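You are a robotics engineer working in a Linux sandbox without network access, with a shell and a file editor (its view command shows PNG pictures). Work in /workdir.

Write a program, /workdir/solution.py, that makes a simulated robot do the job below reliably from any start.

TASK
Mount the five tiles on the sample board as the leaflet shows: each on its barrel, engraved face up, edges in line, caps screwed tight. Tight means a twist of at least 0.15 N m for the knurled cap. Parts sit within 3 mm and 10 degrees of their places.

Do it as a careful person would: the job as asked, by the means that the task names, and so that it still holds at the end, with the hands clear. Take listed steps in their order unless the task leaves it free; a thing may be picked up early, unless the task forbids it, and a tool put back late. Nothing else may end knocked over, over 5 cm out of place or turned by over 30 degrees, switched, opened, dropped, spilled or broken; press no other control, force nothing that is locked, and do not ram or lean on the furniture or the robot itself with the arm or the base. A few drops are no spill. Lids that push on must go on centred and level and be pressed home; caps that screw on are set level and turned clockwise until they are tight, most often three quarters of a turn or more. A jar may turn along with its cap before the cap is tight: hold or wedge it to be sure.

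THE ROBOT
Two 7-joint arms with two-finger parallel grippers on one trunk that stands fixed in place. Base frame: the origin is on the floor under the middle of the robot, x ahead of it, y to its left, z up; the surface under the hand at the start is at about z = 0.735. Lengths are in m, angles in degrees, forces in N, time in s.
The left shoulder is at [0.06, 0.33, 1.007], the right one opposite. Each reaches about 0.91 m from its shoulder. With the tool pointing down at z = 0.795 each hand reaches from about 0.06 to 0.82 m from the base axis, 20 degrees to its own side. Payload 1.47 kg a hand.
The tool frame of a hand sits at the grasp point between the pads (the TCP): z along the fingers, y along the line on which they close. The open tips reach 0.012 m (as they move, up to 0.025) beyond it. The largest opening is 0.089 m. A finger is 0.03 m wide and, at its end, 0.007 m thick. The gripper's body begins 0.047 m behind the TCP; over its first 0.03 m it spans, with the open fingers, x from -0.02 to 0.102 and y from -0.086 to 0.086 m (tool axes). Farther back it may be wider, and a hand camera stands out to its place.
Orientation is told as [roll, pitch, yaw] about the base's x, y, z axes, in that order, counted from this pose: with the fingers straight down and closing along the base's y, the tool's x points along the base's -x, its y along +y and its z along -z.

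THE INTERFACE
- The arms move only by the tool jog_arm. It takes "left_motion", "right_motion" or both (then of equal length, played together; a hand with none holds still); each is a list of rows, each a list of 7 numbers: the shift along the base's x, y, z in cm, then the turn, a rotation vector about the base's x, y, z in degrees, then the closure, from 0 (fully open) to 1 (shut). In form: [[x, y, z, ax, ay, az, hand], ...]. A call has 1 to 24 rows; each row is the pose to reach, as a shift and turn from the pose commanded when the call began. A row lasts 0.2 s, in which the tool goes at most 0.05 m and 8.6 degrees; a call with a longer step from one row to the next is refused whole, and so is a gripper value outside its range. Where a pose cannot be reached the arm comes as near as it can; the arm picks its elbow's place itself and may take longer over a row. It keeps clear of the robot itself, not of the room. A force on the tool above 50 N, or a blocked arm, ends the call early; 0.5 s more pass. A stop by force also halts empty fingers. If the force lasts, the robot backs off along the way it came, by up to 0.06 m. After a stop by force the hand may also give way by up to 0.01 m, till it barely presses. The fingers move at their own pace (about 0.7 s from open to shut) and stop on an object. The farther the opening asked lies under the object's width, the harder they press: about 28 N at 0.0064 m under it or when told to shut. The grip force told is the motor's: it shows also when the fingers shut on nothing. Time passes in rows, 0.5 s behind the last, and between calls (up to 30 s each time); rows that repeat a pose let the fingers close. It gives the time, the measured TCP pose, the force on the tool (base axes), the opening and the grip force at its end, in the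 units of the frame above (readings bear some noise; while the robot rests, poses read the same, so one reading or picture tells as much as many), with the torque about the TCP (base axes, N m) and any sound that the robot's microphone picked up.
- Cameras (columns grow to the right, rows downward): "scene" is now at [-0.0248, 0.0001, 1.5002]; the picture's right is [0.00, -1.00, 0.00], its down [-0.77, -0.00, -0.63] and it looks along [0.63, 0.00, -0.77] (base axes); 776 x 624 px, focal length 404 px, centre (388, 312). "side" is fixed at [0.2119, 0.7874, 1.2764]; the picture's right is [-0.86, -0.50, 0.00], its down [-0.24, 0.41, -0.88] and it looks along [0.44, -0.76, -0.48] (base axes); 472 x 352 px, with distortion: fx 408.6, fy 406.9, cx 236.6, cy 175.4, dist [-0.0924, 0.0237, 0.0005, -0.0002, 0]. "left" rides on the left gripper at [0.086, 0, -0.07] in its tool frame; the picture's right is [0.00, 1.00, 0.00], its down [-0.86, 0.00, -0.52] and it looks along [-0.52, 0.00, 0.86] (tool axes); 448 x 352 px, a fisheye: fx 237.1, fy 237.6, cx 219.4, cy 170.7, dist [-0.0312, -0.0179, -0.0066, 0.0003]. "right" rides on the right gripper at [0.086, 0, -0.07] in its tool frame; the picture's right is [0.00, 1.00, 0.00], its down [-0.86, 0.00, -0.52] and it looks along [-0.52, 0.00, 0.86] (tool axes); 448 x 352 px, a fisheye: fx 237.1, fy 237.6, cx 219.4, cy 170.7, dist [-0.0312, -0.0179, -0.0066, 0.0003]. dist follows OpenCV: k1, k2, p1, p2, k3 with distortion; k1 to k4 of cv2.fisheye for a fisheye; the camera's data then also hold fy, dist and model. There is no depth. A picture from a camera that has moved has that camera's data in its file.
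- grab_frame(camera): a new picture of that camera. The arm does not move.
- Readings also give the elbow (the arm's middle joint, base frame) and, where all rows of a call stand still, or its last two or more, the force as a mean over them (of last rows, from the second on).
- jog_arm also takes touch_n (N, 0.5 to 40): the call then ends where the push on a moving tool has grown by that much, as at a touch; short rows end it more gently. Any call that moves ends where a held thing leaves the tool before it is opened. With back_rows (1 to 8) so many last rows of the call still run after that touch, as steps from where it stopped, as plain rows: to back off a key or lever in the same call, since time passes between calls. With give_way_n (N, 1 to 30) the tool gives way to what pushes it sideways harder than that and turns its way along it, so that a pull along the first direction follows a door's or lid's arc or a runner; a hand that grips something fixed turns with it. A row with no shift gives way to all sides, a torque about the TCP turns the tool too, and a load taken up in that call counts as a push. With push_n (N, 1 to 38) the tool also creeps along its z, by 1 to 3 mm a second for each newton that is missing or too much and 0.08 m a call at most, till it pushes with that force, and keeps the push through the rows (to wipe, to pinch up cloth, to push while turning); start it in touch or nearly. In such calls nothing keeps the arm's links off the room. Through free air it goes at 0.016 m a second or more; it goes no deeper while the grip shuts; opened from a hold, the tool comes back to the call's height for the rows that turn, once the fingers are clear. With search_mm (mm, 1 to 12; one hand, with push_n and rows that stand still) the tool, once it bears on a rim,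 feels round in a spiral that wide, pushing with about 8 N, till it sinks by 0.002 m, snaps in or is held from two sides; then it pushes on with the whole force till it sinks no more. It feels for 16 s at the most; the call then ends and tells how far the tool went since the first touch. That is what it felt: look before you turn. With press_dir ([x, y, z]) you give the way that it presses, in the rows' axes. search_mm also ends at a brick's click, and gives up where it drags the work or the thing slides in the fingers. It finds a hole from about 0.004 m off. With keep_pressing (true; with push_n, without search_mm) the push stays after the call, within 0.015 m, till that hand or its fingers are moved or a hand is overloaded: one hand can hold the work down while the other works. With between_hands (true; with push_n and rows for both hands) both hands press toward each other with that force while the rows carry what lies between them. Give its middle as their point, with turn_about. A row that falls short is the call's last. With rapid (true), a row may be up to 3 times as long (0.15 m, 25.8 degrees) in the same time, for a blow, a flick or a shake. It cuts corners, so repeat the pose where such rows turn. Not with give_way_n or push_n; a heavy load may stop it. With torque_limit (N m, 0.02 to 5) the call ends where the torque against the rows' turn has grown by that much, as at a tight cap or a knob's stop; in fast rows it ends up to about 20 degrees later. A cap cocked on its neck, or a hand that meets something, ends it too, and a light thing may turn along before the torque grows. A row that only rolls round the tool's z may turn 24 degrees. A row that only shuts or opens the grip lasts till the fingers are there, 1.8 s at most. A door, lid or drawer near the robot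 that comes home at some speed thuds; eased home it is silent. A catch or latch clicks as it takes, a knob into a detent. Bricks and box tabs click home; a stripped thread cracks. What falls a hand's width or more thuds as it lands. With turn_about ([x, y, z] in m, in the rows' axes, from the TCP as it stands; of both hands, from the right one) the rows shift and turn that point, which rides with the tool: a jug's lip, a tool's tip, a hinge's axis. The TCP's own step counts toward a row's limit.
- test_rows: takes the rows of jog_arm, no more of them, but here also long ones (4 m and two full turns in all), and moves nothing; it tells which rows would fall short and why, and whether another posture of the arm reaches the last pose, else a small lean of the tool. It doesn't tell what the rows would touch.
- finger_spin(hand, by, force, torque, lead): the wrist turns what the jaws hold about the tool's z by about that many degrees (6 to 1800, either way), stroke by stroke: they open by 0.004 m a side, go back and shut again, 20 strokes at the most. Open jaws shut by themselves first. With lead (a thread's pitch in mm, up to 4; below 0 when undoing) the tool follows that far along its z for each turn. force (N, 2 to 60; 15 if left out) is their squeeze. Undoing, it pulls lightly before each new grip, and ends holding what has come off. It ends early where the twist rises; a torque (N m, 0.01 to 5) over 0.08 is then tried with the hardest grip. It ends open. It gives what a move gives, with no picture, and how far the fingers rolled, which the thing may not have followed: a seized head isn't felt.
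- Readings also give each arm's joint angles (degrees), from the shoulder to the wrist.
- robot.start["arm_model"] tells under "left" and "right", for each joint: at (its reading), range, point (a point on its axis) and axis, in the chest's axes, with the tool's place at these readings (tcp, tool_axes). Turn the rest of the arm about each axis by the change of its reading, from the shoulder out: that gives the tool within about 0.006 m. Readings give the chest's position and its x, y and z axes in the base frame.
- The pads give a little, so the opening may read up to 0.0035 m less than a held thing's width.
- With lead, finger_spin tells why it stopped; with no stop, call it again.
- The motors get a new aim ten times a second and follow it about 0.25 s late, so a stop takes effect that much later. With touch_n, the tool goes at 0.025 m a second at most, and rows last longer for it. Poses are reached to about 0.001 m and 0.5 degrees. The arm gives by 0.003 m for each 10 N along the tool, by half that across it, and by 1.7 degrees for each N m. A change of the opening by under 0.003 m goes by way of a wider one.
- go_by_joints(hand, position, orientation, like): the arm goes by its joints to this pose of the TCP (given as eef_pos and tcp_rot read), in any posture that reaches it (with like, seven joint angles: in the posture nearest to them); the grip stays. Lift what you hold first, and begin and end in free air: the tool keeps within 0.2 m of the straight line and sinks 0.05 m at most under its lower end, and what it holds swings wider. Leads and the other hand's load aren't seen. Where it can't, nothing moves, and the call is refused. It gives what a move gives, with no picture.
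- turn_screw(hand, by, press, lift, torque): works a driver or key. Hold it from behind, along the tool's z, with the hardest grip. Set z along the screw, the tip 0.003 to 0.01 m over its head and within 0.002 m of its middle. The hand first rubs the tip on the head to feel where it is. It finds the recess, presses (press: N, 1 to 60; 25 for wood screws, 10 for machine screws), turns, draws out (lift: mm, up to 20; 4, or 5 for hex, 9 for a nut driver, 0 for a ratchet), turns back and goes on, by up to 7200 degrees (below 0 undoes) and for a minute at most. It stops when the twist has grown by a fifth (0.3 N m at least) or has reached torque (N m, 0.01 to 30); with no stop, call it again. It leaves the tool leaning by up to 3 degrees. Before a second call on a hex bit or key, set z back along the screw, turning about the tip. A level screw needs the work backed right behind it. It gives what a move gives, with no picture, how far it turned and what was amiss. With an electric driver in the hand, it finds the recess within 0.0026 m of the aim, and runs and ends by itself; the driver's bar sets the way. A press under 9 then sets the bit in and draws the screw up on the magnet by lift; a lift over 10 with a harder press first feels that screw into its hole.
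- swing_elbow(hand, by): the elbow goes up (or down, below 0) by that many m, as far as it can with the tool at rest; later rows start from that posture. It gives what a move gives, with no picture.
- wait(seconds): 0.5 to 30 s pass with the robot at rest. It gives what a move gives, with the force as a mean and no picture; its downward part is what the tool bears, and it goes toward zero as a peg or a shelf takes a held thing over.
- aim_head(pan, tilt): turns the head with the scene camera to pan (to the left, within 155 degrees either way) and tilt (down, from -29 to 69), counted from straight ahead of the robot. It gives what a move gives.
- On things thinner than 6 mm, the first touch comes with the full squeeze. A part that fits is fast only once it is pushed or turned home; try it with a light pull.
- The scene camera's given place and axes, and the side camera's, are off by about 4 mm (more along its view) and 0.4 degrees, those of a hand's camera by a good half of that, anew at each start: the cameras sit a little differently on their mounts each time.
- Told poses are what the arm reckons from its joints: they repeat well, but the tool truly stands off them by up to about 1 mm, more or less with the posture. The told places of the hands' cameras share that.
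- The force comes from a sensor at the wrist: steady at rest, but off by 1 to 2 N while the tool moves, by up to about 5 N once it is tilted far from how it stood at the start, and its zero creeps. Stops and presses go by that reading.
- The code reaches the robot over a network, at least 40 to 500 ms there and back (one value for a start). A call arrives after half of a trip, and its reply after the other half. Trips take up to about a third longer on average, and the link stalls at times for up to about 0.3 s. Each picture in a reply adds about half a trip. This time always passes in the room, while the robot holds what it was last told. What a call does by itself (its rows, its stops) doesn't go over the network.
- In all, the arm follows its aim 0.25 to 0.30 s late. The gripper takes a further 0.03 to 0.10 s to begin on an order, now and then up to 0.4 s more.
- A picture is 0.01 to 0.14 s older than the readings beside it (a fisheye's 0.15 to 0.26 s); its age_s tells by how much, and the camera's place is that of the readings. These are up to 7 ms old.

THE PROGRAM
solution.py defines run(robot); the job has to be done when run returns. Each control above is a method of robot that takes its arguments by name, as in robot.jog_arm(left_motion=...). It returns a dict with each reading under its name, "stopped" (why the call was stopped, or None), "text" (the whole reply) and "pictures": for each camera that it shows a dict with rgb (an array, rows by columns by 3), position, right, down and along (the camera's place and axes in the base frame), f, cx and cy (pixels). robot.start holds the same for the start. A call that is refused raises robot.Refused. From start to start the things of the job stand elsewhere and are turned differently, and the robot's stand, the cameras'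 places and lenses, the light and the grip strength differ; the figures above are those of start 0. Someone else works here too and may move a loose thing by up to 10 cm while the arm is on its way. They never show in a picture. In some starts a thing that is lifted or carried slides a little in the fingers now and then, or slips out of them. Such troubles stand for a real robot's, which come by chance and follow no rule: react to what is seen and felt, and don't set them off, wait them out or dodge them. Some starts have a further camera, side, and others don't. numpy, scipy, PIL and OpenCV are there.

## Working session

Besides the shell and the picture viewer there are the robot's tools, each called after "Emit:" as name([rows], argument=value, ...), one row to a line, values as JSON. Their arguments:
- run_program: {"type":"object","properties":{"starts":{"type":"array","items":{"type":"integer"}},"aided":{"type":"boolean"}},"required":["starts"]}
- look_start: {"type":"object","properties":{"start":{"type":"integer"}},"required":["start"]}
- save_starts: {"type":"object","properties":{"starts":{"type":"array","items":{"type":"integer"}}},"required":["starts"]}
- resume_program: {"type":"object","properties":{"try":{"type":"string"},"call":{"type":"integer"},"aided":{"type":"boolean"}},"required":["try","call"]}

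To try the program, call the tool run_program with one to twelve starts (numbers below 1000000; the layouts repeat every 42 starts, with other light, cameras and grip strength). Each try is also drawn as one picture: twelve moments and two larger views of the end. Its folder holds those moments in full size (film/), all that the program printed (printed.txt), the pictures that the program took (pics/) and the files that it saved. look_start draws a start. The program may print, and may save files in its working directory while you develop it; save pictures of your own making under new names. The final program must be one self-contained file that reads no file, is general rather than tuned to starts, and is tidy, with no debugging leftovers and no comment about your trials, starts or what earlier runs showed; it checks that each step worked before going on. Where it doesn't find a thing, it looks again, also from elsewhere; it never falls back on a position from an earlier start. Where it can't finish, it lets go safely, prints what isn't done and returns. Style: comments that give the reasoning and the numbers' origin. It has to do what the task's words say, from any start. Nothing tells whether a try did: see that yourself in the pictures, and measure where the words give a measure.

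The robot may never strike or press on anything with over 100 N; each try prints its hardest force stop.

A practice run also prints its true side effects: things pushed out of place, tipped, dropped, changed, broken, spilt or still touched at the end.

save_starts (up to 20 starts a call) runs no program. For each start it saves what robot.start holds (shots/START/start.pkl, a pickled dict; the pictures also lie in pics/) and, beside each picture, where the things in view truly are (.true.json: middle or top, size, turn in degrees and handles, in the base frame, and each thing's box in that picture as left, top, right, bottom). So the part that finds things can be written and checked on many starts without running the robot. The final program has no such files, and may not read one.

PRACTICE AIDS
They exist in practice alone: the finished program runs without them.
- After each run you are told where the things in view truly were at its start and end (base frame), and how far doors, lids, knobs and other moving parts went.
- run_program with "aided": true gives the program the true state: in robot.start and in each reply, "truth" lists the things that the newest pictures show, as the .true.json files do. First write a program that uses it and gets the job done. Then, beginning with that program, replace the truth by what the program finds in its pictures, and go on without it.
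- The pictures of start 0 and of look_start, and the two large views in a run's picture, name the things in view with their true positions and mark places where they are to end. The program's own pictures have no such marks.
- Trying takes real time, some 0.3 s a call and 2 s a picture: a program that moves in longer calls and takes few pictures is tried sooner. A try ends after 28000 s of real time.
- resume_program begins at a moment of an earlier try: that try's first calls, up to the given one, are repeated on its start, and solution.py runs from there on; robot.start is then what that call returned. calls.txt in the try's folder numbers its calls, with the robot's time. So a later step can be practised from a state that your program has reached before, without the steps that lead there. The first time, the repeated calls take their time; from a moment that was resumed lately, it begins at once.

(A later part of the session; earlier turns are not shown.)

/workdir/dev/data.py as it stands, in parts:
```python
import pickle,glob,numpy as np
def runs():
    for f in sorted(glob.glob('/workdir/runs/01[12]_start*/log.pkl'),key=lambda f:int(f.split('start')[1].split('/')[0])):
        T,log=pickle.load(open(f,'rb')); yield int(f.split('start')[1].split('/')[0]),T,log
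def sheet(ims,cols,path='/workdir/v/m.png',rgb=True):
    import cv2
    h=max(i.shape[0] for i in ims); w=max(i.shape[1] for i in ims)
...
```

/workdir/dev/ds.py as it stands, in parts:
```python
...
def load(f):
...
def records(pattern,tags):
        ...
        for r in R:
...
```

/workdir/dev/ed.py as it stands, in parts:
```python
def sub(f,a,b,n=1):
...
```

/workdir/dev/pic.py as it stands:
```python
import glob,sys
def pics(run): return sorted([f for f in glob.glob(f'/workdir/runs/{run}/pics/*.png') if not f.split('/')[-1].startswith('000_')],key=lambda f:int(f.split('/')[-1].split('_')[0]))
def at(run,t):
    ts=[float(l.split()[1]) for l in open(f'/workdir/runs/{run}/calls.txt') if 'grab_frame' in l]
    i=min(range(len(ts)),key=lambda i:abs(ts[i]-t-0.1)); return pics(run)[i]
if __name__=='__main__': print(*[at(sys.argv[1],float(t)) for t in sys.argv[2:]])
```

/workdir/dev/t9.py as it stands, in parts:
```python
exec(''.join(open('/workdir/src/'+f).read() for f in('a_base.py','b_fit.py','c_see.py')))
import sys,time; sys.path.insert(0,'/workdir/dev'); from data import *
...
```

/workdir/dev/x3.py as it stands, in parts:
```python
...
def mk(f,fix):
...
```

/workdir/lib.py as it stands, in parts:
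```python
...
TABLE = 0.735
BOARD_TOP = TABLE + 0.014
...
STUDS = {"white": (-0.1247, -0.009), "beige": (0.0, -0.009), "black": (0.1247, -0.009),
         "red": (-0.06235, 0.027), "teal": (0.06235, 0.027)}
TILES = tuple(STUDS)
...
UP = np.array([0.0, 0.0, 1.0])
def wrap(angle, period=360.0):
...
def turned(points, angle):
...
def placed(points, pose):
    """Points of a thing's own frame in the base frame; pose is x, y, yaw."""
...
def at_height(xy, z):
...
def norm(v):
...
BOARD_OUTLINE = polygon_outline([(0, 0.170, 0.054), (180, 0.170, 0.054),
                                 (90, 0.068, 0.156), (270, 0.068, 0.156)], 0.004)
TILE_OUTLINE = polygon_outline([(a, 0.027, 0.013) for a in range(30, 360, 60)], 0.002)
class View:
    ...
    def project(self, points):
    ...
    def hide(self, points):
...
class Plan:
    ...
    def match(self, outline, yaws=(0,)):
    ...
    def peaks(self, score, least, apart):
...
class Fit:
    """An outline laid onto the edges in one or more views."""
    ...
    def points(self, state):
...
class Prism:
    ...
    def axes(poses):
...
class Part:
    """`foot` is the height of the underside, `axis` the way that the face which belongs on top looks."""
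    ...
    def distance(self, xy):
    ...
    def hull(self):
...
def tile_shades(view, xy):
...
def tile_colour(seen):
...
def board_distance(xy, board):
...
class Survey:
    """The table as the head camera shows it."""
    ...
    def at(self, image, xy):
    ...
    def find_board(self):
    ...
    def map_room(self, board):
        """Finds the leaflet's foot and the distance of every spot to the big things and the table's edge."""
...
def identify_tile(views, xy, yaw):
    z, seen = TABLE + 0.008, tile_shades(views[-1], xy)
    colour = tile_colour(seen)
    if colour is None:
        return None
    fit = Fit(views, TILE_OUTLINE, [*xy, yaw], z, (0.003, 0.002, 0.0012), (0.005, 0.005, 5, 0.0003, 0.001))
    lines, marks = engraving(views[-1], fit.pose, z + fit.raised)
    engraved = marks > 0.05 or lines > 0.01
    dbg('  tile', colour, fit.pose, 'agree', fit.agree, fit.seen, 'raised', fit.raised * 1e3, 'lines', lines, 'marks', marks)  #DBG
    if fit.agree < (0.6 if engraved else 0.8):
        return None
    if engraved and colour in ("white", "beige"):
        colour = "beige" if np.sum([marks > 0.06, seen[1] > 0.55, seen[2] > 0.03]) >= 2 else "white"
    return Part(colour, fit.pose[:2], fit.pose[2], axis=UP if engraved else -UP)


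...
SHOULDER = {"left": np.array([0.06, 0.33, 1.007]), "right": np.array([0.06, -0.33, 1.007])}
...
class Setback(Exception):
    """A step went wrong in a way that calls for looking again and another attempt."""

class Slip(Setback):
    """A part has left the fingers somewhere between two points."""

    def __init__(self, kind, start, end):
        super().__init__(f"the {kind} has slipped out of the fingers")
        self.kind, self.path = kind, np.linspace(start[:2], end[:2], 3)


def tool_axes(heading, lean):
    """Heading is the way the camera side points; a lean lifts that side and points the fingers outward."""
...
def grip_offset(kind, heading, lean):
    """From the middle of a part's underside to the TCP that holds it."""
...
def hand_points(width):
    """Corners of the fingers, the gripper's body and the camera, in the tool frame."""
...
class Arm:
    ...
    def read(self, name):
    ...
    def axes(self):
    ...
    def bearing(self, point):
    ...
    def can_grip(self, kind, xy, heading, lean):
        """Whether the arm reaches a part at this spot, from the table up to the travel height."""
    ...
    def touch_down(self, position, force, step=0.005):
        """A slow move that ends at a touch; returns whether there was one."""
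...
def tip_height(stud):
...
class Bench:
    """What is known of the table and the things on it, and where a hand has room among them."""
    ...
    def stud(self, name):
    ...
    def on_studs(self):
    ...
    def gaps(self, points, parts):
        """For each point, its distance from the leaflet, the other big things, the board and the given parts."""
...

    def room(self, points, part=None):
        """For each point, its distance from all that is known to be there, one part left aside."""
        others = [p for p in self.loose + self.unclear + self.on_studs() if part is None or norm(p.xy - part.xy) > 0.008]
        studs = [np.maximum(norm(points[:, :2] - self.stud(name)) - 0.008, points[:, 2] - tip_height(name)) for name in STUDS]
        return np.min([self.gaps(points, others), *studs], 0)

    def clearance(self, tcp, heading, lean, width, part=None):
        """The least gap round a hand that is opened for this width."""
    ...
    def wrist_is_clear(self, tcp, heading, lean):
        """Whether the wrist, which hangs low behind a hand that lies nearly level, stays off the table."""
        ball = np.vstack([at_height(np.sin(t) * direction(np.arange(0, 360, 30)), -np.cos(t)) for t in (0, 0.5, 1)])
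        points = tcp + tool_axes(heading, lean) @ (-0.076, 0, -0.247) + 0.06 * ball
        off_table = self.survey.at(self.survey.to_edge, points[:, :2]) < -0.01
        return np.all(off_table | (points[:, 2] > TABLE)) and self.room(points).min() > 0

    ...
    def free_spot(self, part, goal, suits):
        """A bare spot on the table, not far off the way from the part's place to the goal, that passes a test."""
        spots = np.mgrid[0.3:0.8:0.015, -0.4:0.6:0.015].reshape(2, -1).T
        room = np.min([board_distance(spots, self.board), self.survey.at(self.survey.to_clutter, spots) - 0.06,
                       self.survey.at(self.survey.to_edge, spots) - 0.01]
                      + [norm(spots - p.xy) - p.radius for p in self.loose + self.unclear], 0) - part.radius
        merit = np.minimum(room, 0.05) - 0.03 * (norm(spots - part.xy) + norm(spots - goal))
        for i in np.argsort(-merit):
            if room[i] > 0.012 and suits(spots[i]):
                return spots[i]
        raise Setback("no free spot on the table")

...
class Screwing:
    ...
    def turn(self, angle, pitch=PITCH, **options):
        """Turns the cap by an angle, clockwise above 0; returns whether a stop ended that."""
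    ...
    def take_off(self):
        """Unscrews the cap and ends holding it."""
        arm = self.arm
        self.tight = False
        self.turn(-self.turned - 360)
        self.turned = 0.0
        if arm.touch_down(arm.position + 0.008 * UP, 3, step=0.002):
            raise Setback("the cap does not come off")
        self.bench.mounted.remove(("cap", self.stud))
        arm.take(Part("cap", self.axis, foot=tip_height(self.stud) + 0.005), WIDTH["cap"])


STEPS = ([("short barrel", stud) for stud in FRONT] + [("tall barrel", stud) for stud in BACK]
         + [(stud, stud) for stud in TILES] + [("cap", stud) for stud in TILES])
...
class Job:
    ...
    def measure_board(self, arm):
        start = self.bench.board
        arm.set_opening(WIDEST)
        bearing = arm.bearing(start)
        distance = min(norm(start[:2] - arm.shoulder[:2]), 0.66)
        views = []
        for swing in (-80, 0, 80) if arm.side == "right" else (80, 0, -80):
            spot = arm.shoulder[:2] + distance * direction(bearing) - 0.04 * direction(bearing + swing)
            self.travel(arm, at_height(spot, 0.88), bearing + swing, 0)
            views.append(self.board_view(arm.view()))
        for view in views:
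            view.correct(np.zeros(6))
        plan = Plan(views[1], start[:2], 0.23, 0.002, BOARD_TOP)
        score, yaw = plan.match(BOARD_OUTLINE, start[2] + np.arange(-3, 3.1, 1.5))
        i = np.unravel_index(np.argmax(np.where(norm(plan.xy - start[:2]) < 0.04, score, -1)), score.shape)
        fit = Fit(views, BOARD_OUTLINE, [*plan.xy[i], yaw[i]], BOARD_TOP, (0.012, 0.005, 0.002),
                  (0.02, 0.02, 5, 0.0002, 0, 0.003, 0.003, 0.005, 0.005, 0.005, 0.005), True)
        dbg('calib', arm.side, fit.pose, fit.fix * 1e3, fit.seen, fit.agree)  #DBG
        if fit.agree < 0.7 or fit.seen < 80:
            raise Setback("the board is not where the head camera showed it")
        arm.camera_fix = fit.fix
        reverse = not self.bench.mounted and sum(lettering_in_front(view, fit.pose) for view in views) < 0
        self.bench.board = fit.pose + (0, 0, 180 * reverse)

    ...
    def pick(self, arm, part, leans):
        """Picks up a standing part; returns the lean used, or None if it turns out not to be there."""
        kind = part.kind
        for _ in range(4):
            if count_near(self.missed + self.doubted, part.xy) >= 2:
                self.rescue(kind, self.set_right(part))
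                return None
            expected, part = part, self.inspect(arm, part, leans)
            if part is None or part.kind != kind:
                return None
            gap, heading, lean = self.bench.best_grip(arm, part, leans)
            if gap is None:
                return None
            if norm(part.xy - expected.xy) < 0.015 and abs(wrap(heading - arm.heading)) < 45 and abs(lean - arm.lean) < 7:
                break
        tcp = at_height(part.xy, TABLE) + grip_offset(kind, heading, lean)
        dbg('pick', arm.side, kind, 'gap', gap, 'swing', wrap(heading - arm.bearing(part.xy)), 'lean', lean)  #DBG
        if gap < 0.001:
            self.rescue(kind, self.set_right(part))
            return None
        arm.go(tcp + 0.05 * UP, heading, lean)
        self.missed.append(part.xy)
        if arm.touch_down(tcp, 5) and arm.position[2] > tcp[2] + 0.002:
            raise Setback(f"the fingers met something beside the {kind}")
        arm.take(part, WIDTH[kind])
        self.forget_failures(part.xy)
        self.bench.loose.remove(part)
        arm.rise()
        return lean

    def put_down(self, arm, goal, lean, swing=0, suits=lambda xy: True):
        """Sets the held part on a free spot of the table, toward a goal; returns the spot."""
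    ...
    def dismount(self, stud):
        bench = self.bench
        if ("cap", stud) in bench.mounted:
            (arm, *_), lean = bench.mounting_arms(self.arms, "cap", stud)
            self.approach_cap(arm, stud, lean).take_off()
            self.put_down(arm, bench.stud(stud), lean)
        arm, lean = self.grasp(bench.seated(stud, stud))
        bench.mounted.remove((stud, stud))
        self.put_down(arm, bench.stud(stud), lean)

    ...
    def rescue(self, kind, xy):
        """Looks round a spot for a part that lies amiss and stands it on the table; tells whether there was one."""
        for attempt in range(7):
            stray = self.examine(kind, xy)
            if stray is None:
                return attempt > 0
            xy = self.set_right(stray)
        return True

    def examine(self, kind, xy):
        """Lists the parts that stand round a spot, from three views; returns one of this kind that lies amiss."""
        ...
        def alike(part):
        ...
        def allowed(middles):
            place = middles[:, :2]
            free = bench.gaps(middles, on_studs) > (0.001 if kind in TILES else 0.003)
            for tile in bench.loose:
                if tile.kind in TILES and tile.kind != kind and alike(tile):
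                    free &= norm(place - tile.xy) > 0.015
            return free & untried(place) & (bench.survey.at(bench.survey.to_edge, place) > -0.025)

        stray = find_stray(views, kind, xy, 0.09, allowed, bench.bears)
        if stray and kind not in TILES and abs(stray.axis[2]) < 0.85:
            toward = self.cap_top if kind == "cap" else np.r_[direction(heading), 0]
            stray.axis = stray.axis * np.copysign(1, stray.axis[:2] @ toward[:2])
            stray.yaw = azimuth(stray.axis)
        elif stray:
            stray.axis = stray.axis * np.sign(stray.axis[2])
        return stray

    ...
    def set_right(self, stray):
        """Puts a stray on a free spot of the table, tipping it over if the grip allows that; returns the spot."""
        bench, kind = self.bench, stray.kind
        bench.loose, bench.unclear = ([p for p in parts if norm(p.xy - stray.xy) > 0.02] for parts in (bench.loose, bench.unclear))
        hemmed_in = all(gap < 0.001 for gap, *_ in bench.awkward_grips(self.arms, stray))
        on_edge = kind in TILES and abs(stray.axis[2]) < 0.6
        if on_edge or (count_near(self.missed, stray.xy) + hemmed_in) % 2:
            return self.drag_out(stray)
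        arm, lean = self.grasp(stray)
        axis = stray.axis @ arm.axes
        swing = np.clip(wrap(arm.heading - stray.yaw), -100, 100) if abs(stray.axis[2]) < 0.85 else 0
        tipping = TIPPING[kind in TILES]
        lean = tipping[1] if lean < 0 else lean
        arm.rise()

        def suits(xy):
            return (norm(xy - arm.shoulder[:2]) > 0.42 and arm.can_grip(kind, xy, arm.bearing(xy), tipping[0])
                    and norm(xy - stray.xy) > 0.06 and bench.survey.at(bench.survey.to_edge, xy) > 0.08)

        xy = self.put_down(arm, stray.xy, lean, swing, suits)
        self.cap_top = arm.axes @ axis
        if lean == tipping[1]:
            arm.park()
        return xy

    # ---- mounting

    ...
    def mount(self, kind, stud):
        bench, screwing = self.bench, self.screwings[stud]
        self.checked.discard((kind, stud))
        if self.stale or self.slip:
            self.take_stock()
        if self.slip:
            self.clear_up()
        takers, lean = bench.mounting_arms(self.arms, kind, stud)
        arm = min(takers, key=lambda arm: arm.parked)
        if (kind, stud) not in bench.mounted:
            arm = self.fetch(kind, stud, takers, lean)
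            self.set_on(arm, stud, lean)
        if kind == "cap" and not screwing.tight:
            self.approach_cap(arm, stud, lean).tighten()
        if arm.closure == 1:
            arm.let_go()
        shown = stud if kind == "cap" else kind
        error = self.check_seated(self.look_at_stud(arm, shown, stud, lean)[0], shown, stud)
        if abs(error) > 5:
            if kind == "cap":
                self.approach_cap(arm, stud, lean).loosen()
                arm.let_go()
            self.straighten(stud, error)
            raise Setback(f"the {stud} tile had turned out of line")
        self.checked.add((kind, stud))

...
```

```bash
cd /workdir; grep -h -E ' calib ' runs/025_start205/printed.txt | cut -c1-150; echo; grep -h -E ' calib ' runs/02[2-5]_start*/printed.txt | awk '{print $NF}' | sort -n | head -30 | tr '\n' ' '; echo; grep -h -E ' calib ' runs/02[2-5]_start*/printed.txt | wc -l; grep -E 'stopped' runs/025_start188/printed.txt | grep -v 'changed by as much' | cut -c1-300; cd dev; python3 pic.py 025_start205 2112 2116.2 2119.4 2122.5; cat ds.py
```

```text
22.2 calib right [0.56 0.12 347.67] [0.91 1.64 -1.81 -0.70 3.53 1.93] 473 0.996
36.2 calib left [0.56 0.12 347.75] [-1.20 2.42 3.46 -3.09 -3.14 -1.70] 541 0.991
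82.0 calib left [0.56 0.12 347.73] [-2.14 2.37 3.89 -3.23 -0.86 -0.56] 528 0.981
768.2 calib left [0.52 0.13 347.71] [-2.20 1.57 3.78 -5.39 -0.27 0.05] 471 0.707
821.2 calib left [0.52 0.12 347.71] [-2.18 2.01 3.42 -5.27 -1.00 -0.36] 470 0.740
898.7 calib left [0.52 0.13 347.71] [-1.72 1.80 2.98 -6.04 -0.70 -0.31] 475 0.743
957.6 calib left [0.52 0.13 347.73] [-2.05 2.15 3.48 -4.40 -0.85 -0.30] 475 0.707
1041.4 calib left [0.56 0.12 347.77] [-0.86 1.45 3.57 -5.26 -3.87 -2.48] 474 0.943
2122.5 calib left [0.52 0.13 346.76] [-2.40 2.02 3.58 -5.17 -0.72 -0.25] 506 0.735
2256.1 calib left [0.52 0.13 346.77] [-2.04 2.32 3.55 -3.30 -1.05 -0.44] 500 0.768
2320.8 calib left [0.51 0.13 346.77] [-1.87 2.35 3.58 -3.70 -1.32 -0.63] 506 0.715
2360.9 calib left [0.52 0.13 346.76] [-2.50 2.37 3.40 -3.69 0.01 0.27] 499 0.762
2401.2 calib left [0.51 0.13 346.76] [-1.50 2.25 3.27 -3.98 -3.35 -1.90] 511 0.716
2441.1 calib left [0.51 0.13 346.75] [-1.73 2.05 3.70 -4.41 -1.92 -1.04] 506 0.721
2481.1 calib left [0.51 0.13 346.80] [-1.01 2.27 3.35 -2.89 -3.20 -1.93] 507 0.714
2520.8 calib left [0.51 0.13 346.76] [-2.15 2.09 3.75 -4.15 -1.27 -0.59] 505 0.705
2560.6 calib left [0.51 0.13 346.77] [-1.87 1.94 3.71 -4.19 -2.95 -1.61] 502 0.701
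2600.1 calib left [0.52 0.13 346.77] [-1.40 1.85 3.36 -4.90 -2.15 -1.19] 512 0.729
2640.1 calib left [0.51 0.13 346.77] [-1.35 1.69 3.46 -6.42 -0.38 -0.06] 508 0.701
2680.1 calib left [0.55 0.12 346.78] [-1.09 1.98 3.69 -4.09 -3.53 -2.05] 451 0.982

0.701 0.701 0.705 0.707 0.707 0.714 0.715 0.716 0.721 0.729 0.735 0.740 0.743 0.762 0.768 0.858 0.920 0.926 0.928 0.931 0.932 0.939 0.943 0.948 0.951 0.951 0.951 0.955 0.956 0.956 
202
   . 870.3 r jog 11 {'touch_n': 5} [0.5273 -0.0983 0.7679] h26 l0.1 w0.0324 F [-0.1, 0.6, 3.9] Mz -0.02 J7 11.0 stopped in row 11 (right hand): the force on the tool passed its limit at 50 N (the readings are from after the stop); the commanded pose is now the measured one
   . 1458.0 r jog 3 {'push_n': 5, 'search_mm': 4, 'press_dir': [0, 0, -1]} [0.6379 0.0293 0.8016] h13 l-0.2 w0.0216 F [0.2, -0.1, 1.0] Mz -0.04 J7 28.7 stopped in row 3 (right hand): it sank and bears again, or is held from two sides; the commanded pose is now the measured one
   . 1840.2 r jog 3 {'push_n': 5, 'search_mm': 4, 'press_dir': [0, 0, -1]} [0.6864 -0.0245 0.8157] h13 l0.6 w0.0216 F [0.3, 0.5, 1.1] Mz -0.01 J7 20.6 stopped in row 3 (right hand): it sank and bears again, or is held from two sides; the commanded pose is now the measured one
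/workdir/runs/025_start205/pics/1439_scene.png /workdir/runs/025_start205/pics/1441_left.png /workdir/runs/025_start205/pics/1443_left.png /workdir/runs/025_start205/pics/1445_left.png
import pickle,glob,sys,json,cv2,numpy as np
sys.path.insert(0,'/workdir/dev'); sys.path.insert(0,'/workdir')
from data import sheet
from pic import pics
def load(f):
    d=json.load(open(f[:-4]+'.json')); d['rgb']=cv2.imread(f)[...,::-1].copy(); return d
def records(pattern,tags):
    for f in sorted(glob.glob(f'/workdir/runs/{pattern}/rec.pkl')):
        run=f.split('/')[-2]; R=pickle.load(open(f,'rb')); P=pics(run); T={r['pic']:r['truth'] for r in R if r['tag']=='pic'}
        for r in R:
            if r['tag'] in tags: yield dict(r,run=run,file=P[r['pic']],all=T[r['pic']])
def strays():
    G={}
    for r in records('019_start*',('stray',)): G.setdefault((r['run'],r['n']),[]).append(r)
    return list(G.values())
```

```bash
cd /workdir/dev; cat > x4.py <<'E'
from ds import *
import lib
from lib import *
lib.dbg=lambda *a:None
f=sys.argv[1]
v=View(load(f)); s=Survey(v)
plan = Plan(v, (0.62, 0.1), (0.42, 0.6), 0.003, BOARD_TOP, blur=1.3)
score, yaw = plan.match(BOARD_OUTLINE, range(0, 180, 3))
for i in plan.peaks(score,0.4,0.01)[:6]: print(plan.xy[i],yaw[i],score[i])
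b=s.find_board(); print(b)
im=cv2.imread(f); im=cv2.resize(im,None,fx=3,fy=3,interpolation=cv2.INTER_CUBIC)
for p in v.project(at_height(placed(BOARD_OUTLINE[0],b),BOARD_TOP)): cv2.circle(im,tuple((p*3+1).astype(int)),1,(0,0,255),-1)
c=(v.project(at_height(b[:2],BOARD_TOP))*3).astype(int)
cv2.imwrite('/workdir/v/m.png',im[max(c[1]-350,0):c[1]+350,c[0]-450:c[0]+450])
E
python3 x4.py /workdir/runs/025_start205/pics/1439_scene.png; cd ..; awk '($1=="." && $2>=848 && $2<=875) || ($1+0>=848 && $1+0<=875)' runs/025_start188/printed.txt | cut -c1-200
```

```text
[0.551 0.118] 168.0 0.90201294
[0.581 0.112] 168.0 0.67533594
[0.479 0.133] 168.0 0.67260873
[0.5  0.13] 168.0 0.6341784
[0.836 0.031] 84.0 0.6041426
[0.836 0.016] 84.0 0.5993193
[5.49774072e-01 1.20219613e-01 3.46853832e+02]
   . 849.8 r jog 3 {} [0.5211 -0.0638 0.8647] h30 l11.8 w0.0888 F [-0.5, -0.2, -1.0] Mz -0.04 J7 7.4 
849.8 EXAMINE teal [0.5528 -0.0466] 3
849.8   tile teal [0.58 -0.04 42.61] agree 0.556 252 raised 1.100 lines 0.033 marks 0.165
849.8   round [0.5941 -0.0336] cap [0.1490 0.1235 0.1809] lying 0.368 r 10.398 raised 0.020 rough 0.572
849.8   stray teal score 0.645 [0.5775 -0.0403 0.7475] [363.67 -18.44 -21.28]
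849.8 GRASP right teal [0.5775 -0.0403] 0.738 [-0.3157 -0.0203 0.9486] swing -47.895 lean 0 width 0.054 gap -0.007
   . 854.9 r jog 8 {} [0.5777 -0.0400 0.8403] h-19 l0.2 w0.0681 F [-0.3, -0.5, -0.5] Mz -0.01 J7 53.8 
   . 859.2 r jog 16 {'touch_n': 4} [0.5785 -0.0395 0.7680] h-18 l0.2 w0.0681 F [-0.9, -0.9, 1.3] Mz 0.0 J7 54.3 stopped in row 16 (right hand): the force on the tool changed by as much as was asked; t
859.2   touch above 6.517
   . 860.5 r jog 1 {} [0.5781 -0.0400 0.7690] h-18 l-0.1 w0.0681 F [-0.3, -0.7, 0.0] Mz -0.02 J7 54.5 
   . 862.3 r jog 1 {} [0.5783 -0.0390 0.7716] h-18 l0.4 w0.0541 F [0.5, 0.9, 2.3] Mz -0.02 J7 54.7 
   . 863.8 r jog 2 {} [0.5776 -0.0401 0.8357] h-19 l0.3 w0.0541 F [-0.1, -0.4, -0.3] Mz -0.02 J7 53.3 
   . 866.0 r jog 7 {} [0.5252 -0.1004 0.8357] h26 l-0.2 w0.0541 F [-0.1, -0.3, -0.4] Mz -0.01 J7 7.2 
   . 867.3 r jog 2 {} [0.5250 -0.0994 0.7966] h26 l-0.2 w0.0541 F [-0.4, -0.4, -0.3] Mz 0.0 J7 9.0 
   . 870.3 r jog 11 {'touch_n': 5} [0.5273 -0.0983 0.7679] h26 l0.1 w0.0324 F [-0.1, 0.6, 3.9] Mz -0.02 J7 11.0 stopped in row 11 (right hand): the force on the tool passed its limit at 50 N (the read
870.3 SETBACK the teal has slipped out of the fingers
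   . 872.2 r jog 1 {} [0.5280 -0.0974 0.7682] h26 l-0.1 w0.0449 F [-0.1, -0.6, -0.1] Mz -0.01 J7 10.4 
   . 873.6 r jog 2 {} [0.5269 -0.0992 0.8335] h26 l0.2 w0.0449 F [-0.3, -0.3, -0.3] Mz -0.01 J7 7.4 
```

View /workdir/v/m.png

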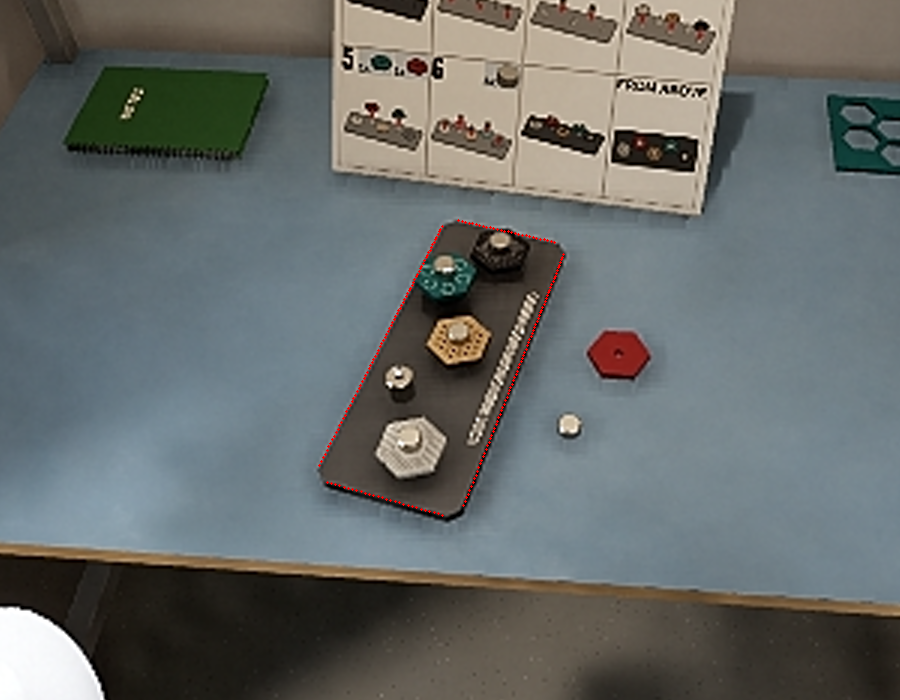

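```bash
cd /workdir; awk '($1+0>=588 && $1+0<=640)' runs/025_start205/printed.txt | cut -c1-200; echo; grep -h -E '^[0-9.]+   tile ' runs/02[2-5]_start*/printed.txt | awk '{c=$3; l=$(NF-2); m=$NF; print c, l, m}' > /tmp/t.txt; python3 - <<'E'
import numpy as np
R=[l.split() for l in open('/tmp/t.txt')]
for c in ('white','beige','black','red','teal'):
    a=np.array([[float(r[1]),float(r[2])] for r in R if r[0]==c])
    print(c,len(a)); 
    amb=a[(a[:,1]<0.08)&(a[:,0]<0.025)]
    print('  low:',sorted(map(tuple,np.round(amb,3).tolist()))[:200])
    hi=a[~((a[:,1]<0.08)&(a[:,0]<0.025))]
    if len(hi): print('  hi: lines',np.percentile(hi[:,0],[0,5,50,100]),'marks',np.percentile(hi[:,1],[0,5,50,100]))
E
```

```text
588.6 put down red [0.5100 0.5900] lean 80 above -1.160 [11.30 75.70 -36.20 139.80 18.60 -94.70 44.00] 
600.9 FLIPPED (((0.479, 0.571, 0.739), 180))
604.8   tile red [0.48 0.57 30.18] agree 1.000 168 raised 1.102 lines 0.002 marks 0.018
604.8   round [0.4292 0.5497] cap [0.4228 0.1932 0.5730] lying 0.419 r 10.677 raised -0.061 rough 0.061
604.8 look red [0.5100 0.5900] -> None ((red, [0.4790 0.5718]), (cap, [0.4292 0.5497]))
609.7 EXAMINE red [0.5100 0.5900] 3
609.7   tile red [0.48 0.57 29.96] agree 0.825 252 raised 0.191 lines 0.014 marks 0.033
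609.7   round [0.4287 0.5493] cap [0.4514 0.2439 0.5488] lying 0.419 r 10.738 raised -0.516 rough 0.026
609.7   stray red score 0.293 [0.4841 0.5748 0.7375] [336.17 0.00 -5.39]
614.2   tile red [0.48 0.57 30.27] agree 0.970 168 raised 1.259 lines 0.012 marks 0.034
614.2   round [0.4294 0.5499] cap [0.4721 0.2352 0.6339] lying 0.405 r 10.303 raised 0.050 rough 0.026
614.2 look red [0.4785 0.5713] -> (red, [0.3641 0.2862]) ((cap, [0.4294 0.5499]))
614.2 pick left red gap 0.034 swing 0.298 lean 0
624.5 track [0.1476 -0.0058 -0.0110] raised 0.001 99 1.000 [0.2949 0.2060]
624.5 SEEN tall barrel red 0.770 [0.75 0.75 0.00 0.00 0.00 -30.00]
629.0 INSERT red red sink 6.300 err [0.0942 -0.1840] [-0.1000 -0.3000 0.4000]
630.5 SEAT red red 0.000
633.6 track [-0.3013 -0.2115 -0.0126] raised -0.015 100 1.000 [0.2835 0.1968]
633.6 SEEN red red 0.866 [0.0000 0.7500 0.0000 0.0000 0.0000 0.0000]
633.6 STEP (teal, teal)
637.7   tile teal [0.48 0.46 50.16] agree 0.857 168 raised -1.147 lines 0.056 marks 0.192
637.7 look teal [0.4840 0.4640] -> (teal, [-0.58 -2.28]) ()
637.7 FLIP teal
637.7 GRASP left teal [0.4834 0.4617] 0.735 [-0.0000 -0.0000 -1.0000] swing -27.121 lean -22 width 0.054 gap 0.050

white 146
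  low: [(0.001, 0.003), (0.001, 0.003), (0.001, 0.008), (0.002, 0.009), (0.002, 0.009), (0.002, 0.012), (0.002, 0.015), (0.002, 0.027), (0.003, 0.014), (0.011, 0.014), (0.013, 0.067), (0.016, 0.013), (0.017, 0.036), (0.018, 0.02), (0.018, 0.051), (0.019, 0.012), (0.021, 0.026), (0.021, 0.033), (0.021, 0.038), (0.022, 0.017), (0.022, 0.022), (0.023, 0.024)]
  hi: lines [0.005   0.02715 0.052   0.096  ] marks [0.011   0.01615 0.0355  0.196  ]
beige 133
  low: [(0.002, 0.007), (0.003, 0.01), (0.004, 0.011)]
  hi: lines [0.026 0.039 0.056 0.078] marks [0.063  0.0979 0.1605 0.343 ]
black 195
  low: [(0.002, 0.018), (0.003, 0.022), (0.004, 0.02), (0.004, 0.034), (0.006, 0.028), (0.006, 0.051)]
  hi: lines [0.019  0.0652 0.093  0.158 ] marks [0.108  0.1558 0.279  0.457 ]
red 181
  low: [(0.001, 0.013), (0.002, 0.012), (0.002, 0.013), (0.002, 0.013), (0.002, 0.013), (0.002, 0.013), (0.002, 0.014), (0.002, 0.014), (0.002, 0.018), (0.003, 0.014), (0.003, 0.014), (0.003, 0.018), (0.003, 0.019), (0.003, 0.02), (0.003, 0.026), (0.003, 0.029), (0.004, 0.017), (0.004, 0.018), (0.004, 0.02), (0.004, 0.031), (0.005, 0.014), (0.005, 0.037), (0.006, 0.016), (0.006, 0.03), (0.006, 0.032), (0.007, 0.028), (0.007, 0.029), (0.007, 0.036), (0.008, 0.029), (0.008, 0.031), (0.008, 0.031), (0.008, 0.031), (0.008, 0.036), (0.008, 0.037), (0.008, 0.042), (0.009, 0.032), (0.009, 0.036), (0.01, 0.03), (0.01, 0.035), (0.01, 0.044), (0.012, 0.034), (0.014, 0.033)]
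  hi: lines [0.006 0.018 0.029 0.069] marks [0.113  0.1329 0.202  0.304 ]
teal 191
  low: [(0.001, 0.01), (0.001, 0.011), (0.001, 0.012), (0.002, 0.012), (0.002, 0.015), (0.004, 0.02), (0.006, 0.028), (0.007, 0.015), (0.008, 0.022), (0.008, 0.048)]
  hi: lines [0.017 0.044 0.092 0.15 ] marks [0.099 0.122 0.17  0.247]
```

```bash
cd /workdir/dev; cat > x5.py <<'E'
from x3 import *
for r in records('025_start206',('examine',)):
    if r['kind']!='white' or not 450<r['t']<650: continue
    P=pics(r['run']); views=[mk(P[r['pic']-k],r['fix']) for k in range(r['n'])][::-1]
    t=[t for t in r['all'] if t['name']=='white tile'][0]; xy=np.array(t['centre'][:2])
    plan = Plan(views[-1], r['centre'], 0.135, 0.001, TABLE + 0.008)
    score, yaw = plan.match(TILE_OUTLINE, range(0, 60, 5))
    print(round(r['t']),t['tilt'],score.max(),[np.round(tile_shades(v,xy),2) for v in views],P[r['pic']])
E
python3 x5.py; cat > x6.py <<'E'
from ds import *
import lib
from lib import *
from x3 import mk
lib.dbg=lambda *a:None
d='/workdir/runs/025_start205/pics/'
start=np.array([0.5498,0.1202,346.85])
b=Bench(); b.board=start; b.mounted=[s for s in STEPS if s not in (('red','red'),('cap','red'))]
views=[mk(d+f,np.zeros(6)) for f in ('1441_left.png','1443_left.png','1445_left.png')]
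for v in views:
    for p in b.on_studs():
        if p.kind in TILES: v.hide(p.hull())
plan = Plan(views[1], start[:2], 0.23, 0.002, BOARD_TOP)
score, yaw = plan.match(BOARD_OUTLINE, start[2] + np.arange(-3, 3.1, 1.5))
for i in plan.peaks(score,0.2,0.006)[:6]: print(plan.xy[i],yaw[i],score[i])
cv2.imwrite('/workdir/v/m.png',np.hstack([(v.rgb*(0.5+0.5*v.usable[...,None]))[...,::-1] for v in views]))
E
python3 x6.py
```

```text
453 180 0.9611411 [array([ 0.21,  0.15, -0.01], dtype=float32), array([ 0.19,  0.19, -0.01], dtype=float32), array([ 0.18,  0.17, -0.01], dtype=float32)] /workdir/runs/025_start206/pics/346_left.png
[0.5118 0.1302] 348.35 0.50592524
[0.5558 0.1202] 346.85 0.49341178
[0.4878 0.1362] 345.35 0.48907214
[0.4458 0.1462] 345.35 0.4192215
[0.4118 0.1562] 345.35 0.34431
[0.6318 0.1042] 348.35 0.3263516Traceback (most recent call last):
  File "/workdir/dev/x5.py", line 5, in <module>
    t=[t for t in r['all'] if t['name']=='white tile'][0]; xy=np.array(t['centre'][:2])
      ~~~~~~~~~~~~~~~~~~~~~~~~~~~~~~~~~~~~~~~~~~~~~~~~^^^
IndexError: list index out of range
[ WARN:0@0.443] global loadsave.cpp:1063 imwrite_ Unsupported depth image for selected encoder is fallbacked to CV_8U.
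```

View /workdir/v/m.png

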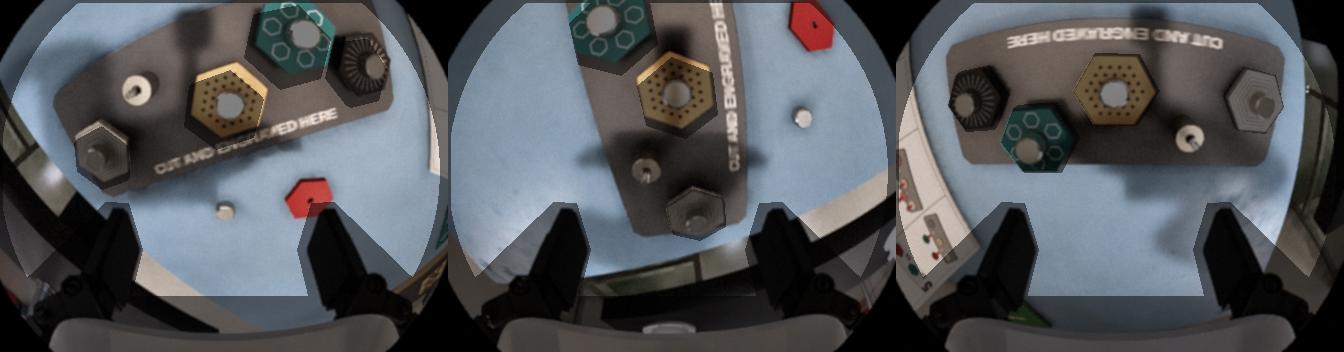

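```bash
cd /workdir/dev; cat > x7.py <<'E'
from ds import *
import lib
from lib import *
from pic import at
lib.dbg=lambda *a:None
P=[p for p in pics('025_start180') if p.endswith('scene.png')]
class R: start=pickle.load(open('/workdir/shots/0/start.pkl','rb'))
for f in (P[0],P[-2]):
    job=Job(R()); b=job.bench; v=View(load(f)); s=Survey(v); b.board=s.find_board(); s.map_room(b.board); b.survey=s
    b.loose=[Part('teal',(0.426,0.258)),Part('cap',(0.6056,-0.0838))]+[Part(None,x) for x in ((0.3499,0.3307),(0.3144,-0.1948),(0.653,0.252),(0.3381,-0.0885))]
    im=cv2.resize(cv2.imread(f),None,fx=2,fy=2)
    for arm in job.arms:
      arm.offset=-grip_offset('red',0,-22)@tool_axes(0,-22); lean=80; axes=tool_axes(0,lean); lowest=TABLE-(hand_points(0.054)@axes[2]).min()
      for xy in np.mgrid[0.3:0.8:0.015, -0.4:0.6:0.015].reshape(2, -1).T:
        h=arm.bearing(xy); tcp=at_height(xy-turned((axes@arm.offset)[:2],h),lowest)
        room=min(board_distance(xy,b.board),s.at(s.to_clutter,xy)-0.06,s.at(s.to_edge,xy)-0.01,*[norm(xy-p.xy)-p.radius for p in b.loose])-0.031
        if room<0.012 or norm(xy-arm.shoulder[:2])<0.42 or not arm.can_grip('red',xy,h,-22): continue
        c=(255,0,0) if s.at(s.to_edge,xy)<0.08 else (0,255,255) if b.clearance(tcp,h,lean,0.054)<0.005 else (0,0,255) if not b.wrist_is_clear(tcp,h,lean) else (0,255,0)
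        cv2.circle(im,tuple((v.project(at_height(xy,TABLE))*2).astype(int)),3,c,-1)
    cv2.imwrite('/workdir/v/m%d.png'%(f==P[0]),im[300:1000])
cv2.imwrite('/workdir/v/m.png',np.vstack([cv2.imread('/workdir/v/m1.png'),cv2.imread('/workdir/v/m0.png')]))
E
python3 x7.py
```

```text
(no output)
```

View /workdir/v/m.png

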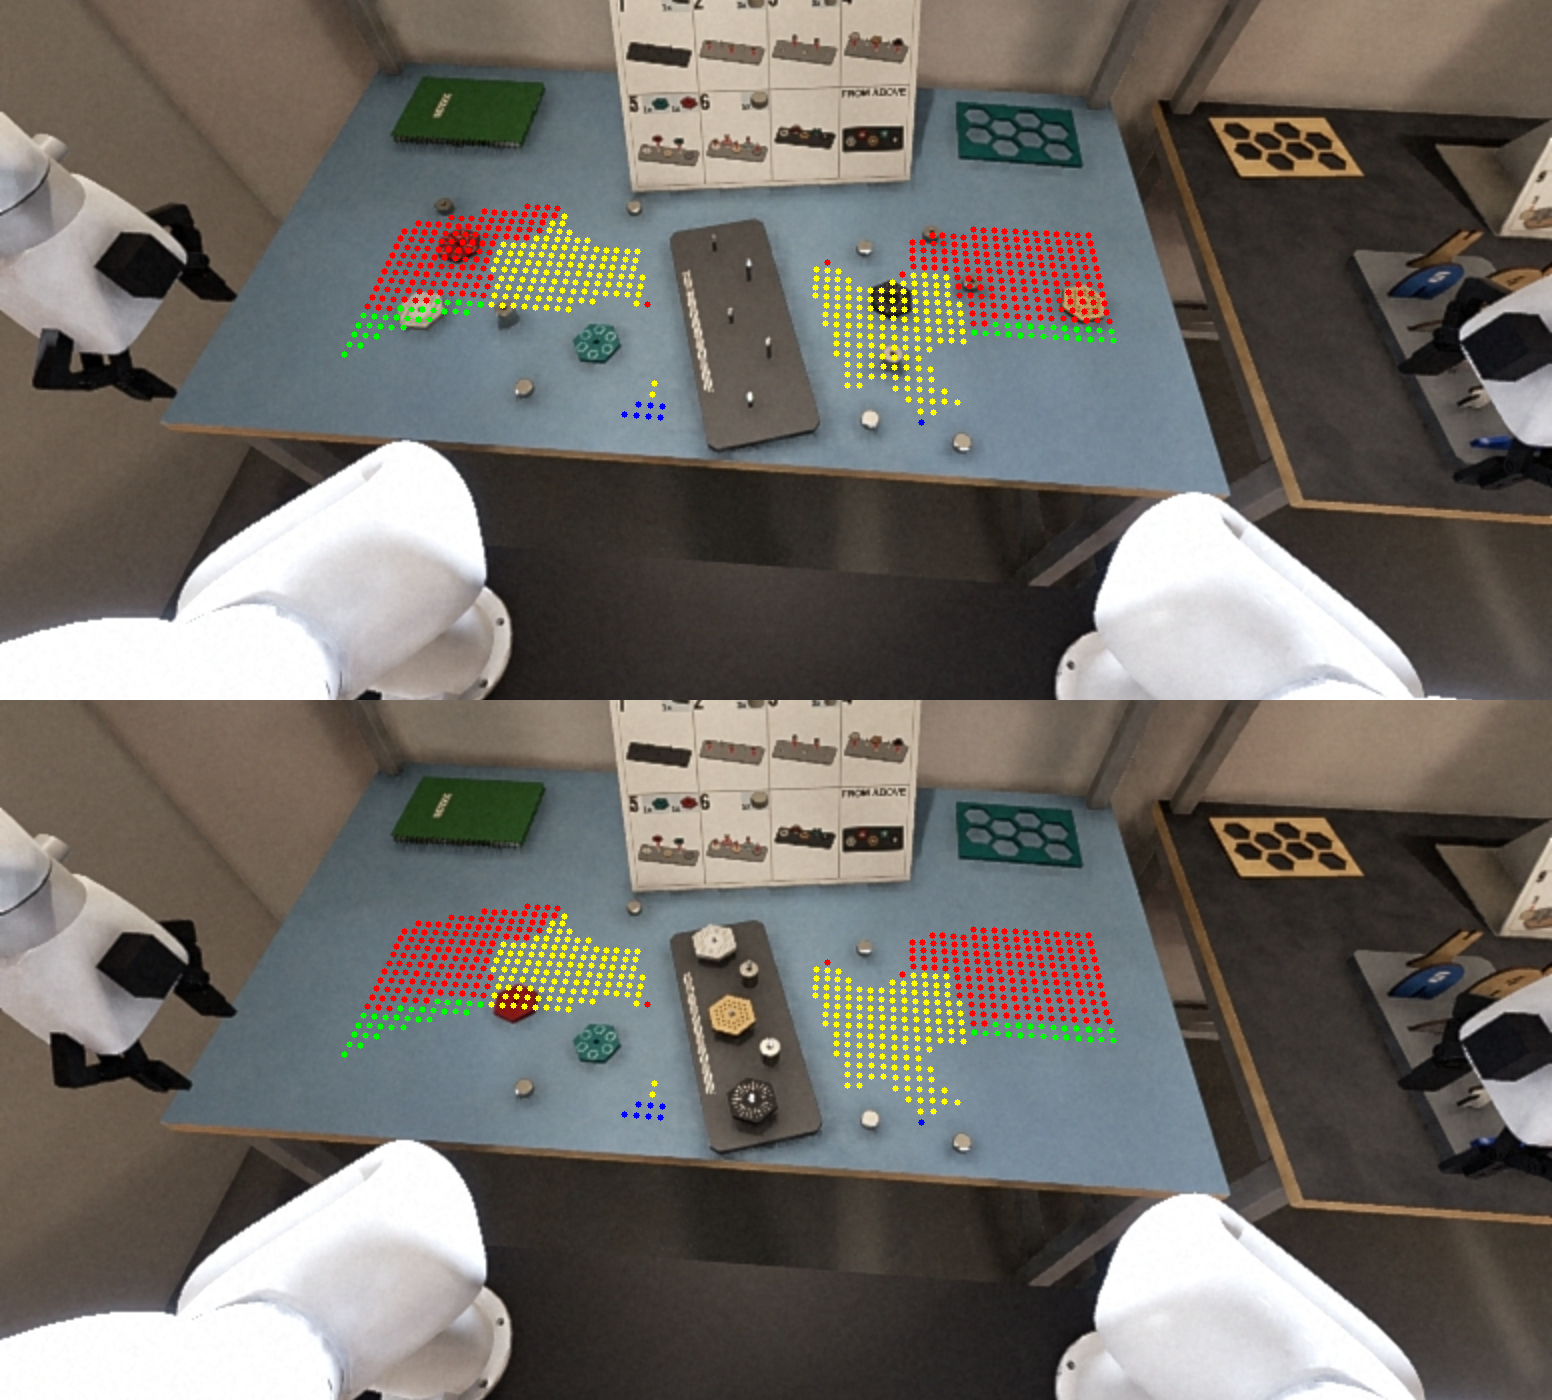

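```bash
cd /workdir/dev; rm -rf ../src_v3; cp -r ../src ../src_v3; python3 - <<'E'
from ed import sub
sub('c_see.py','''    colour = tile_colour(seen)
    if colour is None:
        return None
''','''    colour = tile_colour(seen) or (seen[1] > 0.1 and "white")
    if not colour:
        return None
''')
sub('c_see.py','''    engraved = marks > 0.05 or lines > 0.01
''','''    pale = colour in ("white", "beige")
    engraved = marks > 0.075 or (pale and lines > 0.007)
''')
sub('c_see.py','''    if engraved and colour in ("white", "beige"):''','''    if engraved and pale:''')
sub('g_job.py','''        plan = Plan(views[1], start[:2], 0.23, 0.002, BOARD_TOP)
        score, yaw = plan.match(BOARD_OUTLINE, start[2] + np.arange(-3, 3.1, 1.5))
        i = np.unravel_index(np.argmax(np.where(norm(plan.xy - start[:2]) < 0.04, score, -1)), score.shape)
        fit = Fit(views, BOARD_OUTLINE, [*plan.xy[i], yaw[i]], BOARD_TOP, (0.012, 0.005, 0.002),
''','''        plans = [Plan(view, start[:2], 0.22, 0.002, BOARD_TOP) for view in views]
        score = sum(plan.match(BOARD_OUTLINE, start[2] + np.array([-1.5, 0, 1.5]))[0] for plan in plans)
        near = norm(plans[0].xy - start[:2]) < 0.03
        fit = Fit(views, BOARD_OUTLINE, [*plans[0].xy[near][score[near].argmax()], start[2]], BOARD_TOP, (0.012, 0.005, 0.002),
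''')
sub('g_job.py','if fit.agree < 0.7 or fit.seen < 80:','if fit.agree < 0.8 or fit.seen < 80:')
sub('e_bench.py','''    def room(self, points, part=None):''','''    def stud_gaps(self, points):
        return np.min([np.maximum(norm(points[:, :2] - self.stud(name)) - 0.008, points[:, 2] - tip_height(name))
                       for name in STUDS], 0)

    def room(self, points, part=None):''')
sub('e_bench.py','''        studs = [np.maximum(norm(points[:, :2] - self.stud(name)) - 0.008, points[:, 2] - tip_height(name)) for name in STUDS]
        return np.min([self.gaps(points, others), *studs], 0)
''','''        return np.minimum(self.gaps(points, others), self.stud_gaps(points))
''')
sub('g_job.py','''            for tile in bench.loose:
                if tile.kind in TILES and tile.kind != kind and alike(tile):''','''            if kind == "cap":
                free &= bench.stud_gaps(middles) > 0.001
            for tile in bench.loose:
                if tile.kind in TILES and tile.kind != kind and alike(tile):''')
sub('g_job.py','''        if stray and kind not in TILES and abs(stray.axis[2]) < 0.85:
            toward''','''        if stray is None:
            return None
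        beneath = [p.top for p in on_studs if p.distance(stray.xy) < 0 and p.foot < stray.foot + 0.003]
        stray.foot = max([stray.foot] + beneath)
        if kind not in TILES and abs(stray.axis[2]) < 0.85:
            toward''')
sub('g_job.py','''        elif stray:
            stray.axis''','''        else:
            stray.axis''')
sub('f_screw.py','''        self.turn(-self.turned - 360)
        self.turned = 0.0
        if arm.touch_down(arm.position + 0.008 * UP, 3, step=0.002):
            raise Setback("the cap does not come off")
''','''        for _ in range(4):
            self.turn(-self.turned - 540)
            self.turned = 0.0
            if not arm.touch_down(arm.position + 0.008 * UP, 3, step=0.002):
                break
        else:
            raise Setback("the cap does not come off")
''')
sub('g_job.py','''        if ("cap", stud) in bench.mounted:
            (arm, *_)''','''        if ("cap", stud) in bench.mounted:
            self.checked.discard(("cap", stud))
            (arm, *_)''')
sub('e_bench.py','points[:, :2]) < -0.01','points[:, :2]) < -0.02')
sub('e_bench.py','raise Setback("no free spot on the table")','raise NoRoom("there is no free spot on the table")')
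sub('d_arm.py','''class Slip(Setback):''','''class NoRoom(Setback):
    """No spot on the table suits a part and the hand that holds it."""


class Slip(Setback):''')
sub('g_job.py','''        xy = self.put_down(arm, stray.xy, lean, swing, suits)
        self.cap_top = arm.axes @ axis
        if lean == tipping[1]:
''','''        try:
            xy = self.put_down(arm, stray.xy, lean, swing, suits)
        except NoRoom:
            xy = self.put_down(arm, stray.xy, min(lean, 68), swing, suits)
        self.cap_top = arm.axes @ axis
        if lean == tipping[1]:
''')
E
cd ..; sh build.sh dev/hook.py; cd dev; cat > x8.py <<'E'
"""re-run measure_board offline on all recorded calibrations"""
from ds import *
import lib,re
from lib import *
from x3 import mk
from pic import at
log=[]; lib.dbg=lambda *a: log.append(a)
class Fake:
    side='left'; shoulder=SHOULDER['left']
    def __init__(s,v): s.v=list(v)
    def set_opening(s,w): pass
    def bearing(s,p): return 0.
    def view(s): return s.v.pop(0)
class R: start=pickle.load(open('/workdir/shots/0/start.pkl','rb'))
for run in sorted(glob.glob('/workdir/runs/'+sys.argv[1])):
    run=run.split('/')[-1]; P=pics(run); L=open(f'/workdir/runs/{run}/printed.txt').read().split('\n'); done=[]
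    for l in L:
        w=l.split()
        if len(w)>3 and w[1]=='SEAT': done.append((' '.join(w[2:-2]),w[-2]))
        if len(w)>3 and w[1]=='calib':
            i=P.index(at(run,float(w[0]))); sc=[p for p in P[:i] if p.endswith('scene.png')][-1]
            job=Job(R()); job.travel=lambda *a:None; b=job.bench; b.board=Survey(View(load(sc))).find_board(); b.mounted=list(done)
            old=float(l.split('[')[1].split(']')[0].split()[2]); b.board[2]=old+wrap(b.board[2]-old,180); head=b.board.copy()
            log.clear()
            try: job.measure_board(Fake([mk(p,np.zeros(6)) for p in P[i-2:i+1]]))
            except Setback as e: print('SETBACK',e)
            a=log[0]; print(run[4:],w[0],len(done),'old',w[-1],'new %.3f'%a[-1],np.round((a[2]-head)*(1e3,1e3,1),1),flush=True)
E
timeout 560 python3 x8.py '025_start20[35]' 2>&1 | tail -50
```

```text
start203 23.6 0 old 0.998 new 0.998 [-6.5  9.3  0.3]
start203 38.8 0 old 0.996 new 0.996 [-7.1  7.3  0.6]
start203 79.7 0 old 1.000 new 1.000 [-7.3  7.5  0.6]
start203 321.3 4 old 0.973 new 0.967 [-7.2  7.2  0.6]
start203 447.1 6 old 0.996 new 0.998 [-7.4  7.3  0.6]
start203 601.8 8 old 0.993 new 0.993 [-7.1  7.3  0.6]
start203 723.6 10 old 0.939 new 0.942 [-6.9  7.   0.6]
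start203 817.2 10 old 0.992 new 0.992 [-7.2  7.   0.7]
start203 976.1 10 old 0.987 new 0.995 [-7.   7.4  0.6]
start203 1162.1 10 old 0.989 new 0.995 [-7.   7.1  0.6]
start203 1612.6 10 old 0.989 new 0.992 [-7.   7.2  0.6]
start203 1666.9 10 old 0.992 new 0.995 [-7.   6.6  0.6]
start205 22.2 0 old 0.996 new 0.996 [ 5.1  3.4 -0.1]
start205 36.2 0 old 0.991 new 0.991 [5.3 2.6 0. ]
start205 82.0 0 old 0.981 new 0.977 [ 5.4  2.8 -0. ]
start205 768.2 10 old 0.707 new 0.970 [ 5.   2.4 -0.1]
start205 821.2 10 old 0.740 new 0.977 [ 4.9  2.7 -0.1]
start205 898.7 10 old 0.743 new 0.970 [ 4.9  2.4 -0.1]
start205 957.6 10 old 0.707 new 0.986 [ 5.1  2.7 -0. ]
start205 1041.4 10 old 0.943 new 0.979 [ 4.8  2.2 -0. ]
start205 2122.5 11 old 0.735 new 0.988 [ 5.   2.9 -0.1]
start205 2256.1 11 old 0.768 new 0.988 [ 4.8  2.8 -0.1]
start205 2320.8 11 old 0.715 new 0.984 [ 5.   2.8 -0.1]
start205 2360.9 11 old 0.762 new 0.984 [ 4.8  2.9 -0.1]
start205 2401.2 11 old 0.716 new 0.979 [ 5.2  2.8 -0.1]
start205 2441.1 11 old 0.721 new 0.986 [ 5.1  2.8 -0.1]
start205 2481.1 11 old 0.714 new 0.981 [ 5.3  2.5 -0. ]
start205 2520.8 11 old 0.705 new 0.974 [ 5.1  2.9 -0.1]
start205 2560.6 11 old 0.701 new 0.975 [ 5.5  2.7 -0.1]
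start205 2600.1 11 old 0.729 new 0.981 [ 4.8  2.9 -0.1]
start205 2640.1 11 old 0.701 new 0.977 [ 4.3  2.7 -0.1]
start205 2680.1 11 old 0.982 new 0.984 [ 4.9  2.9 -0.1]
```

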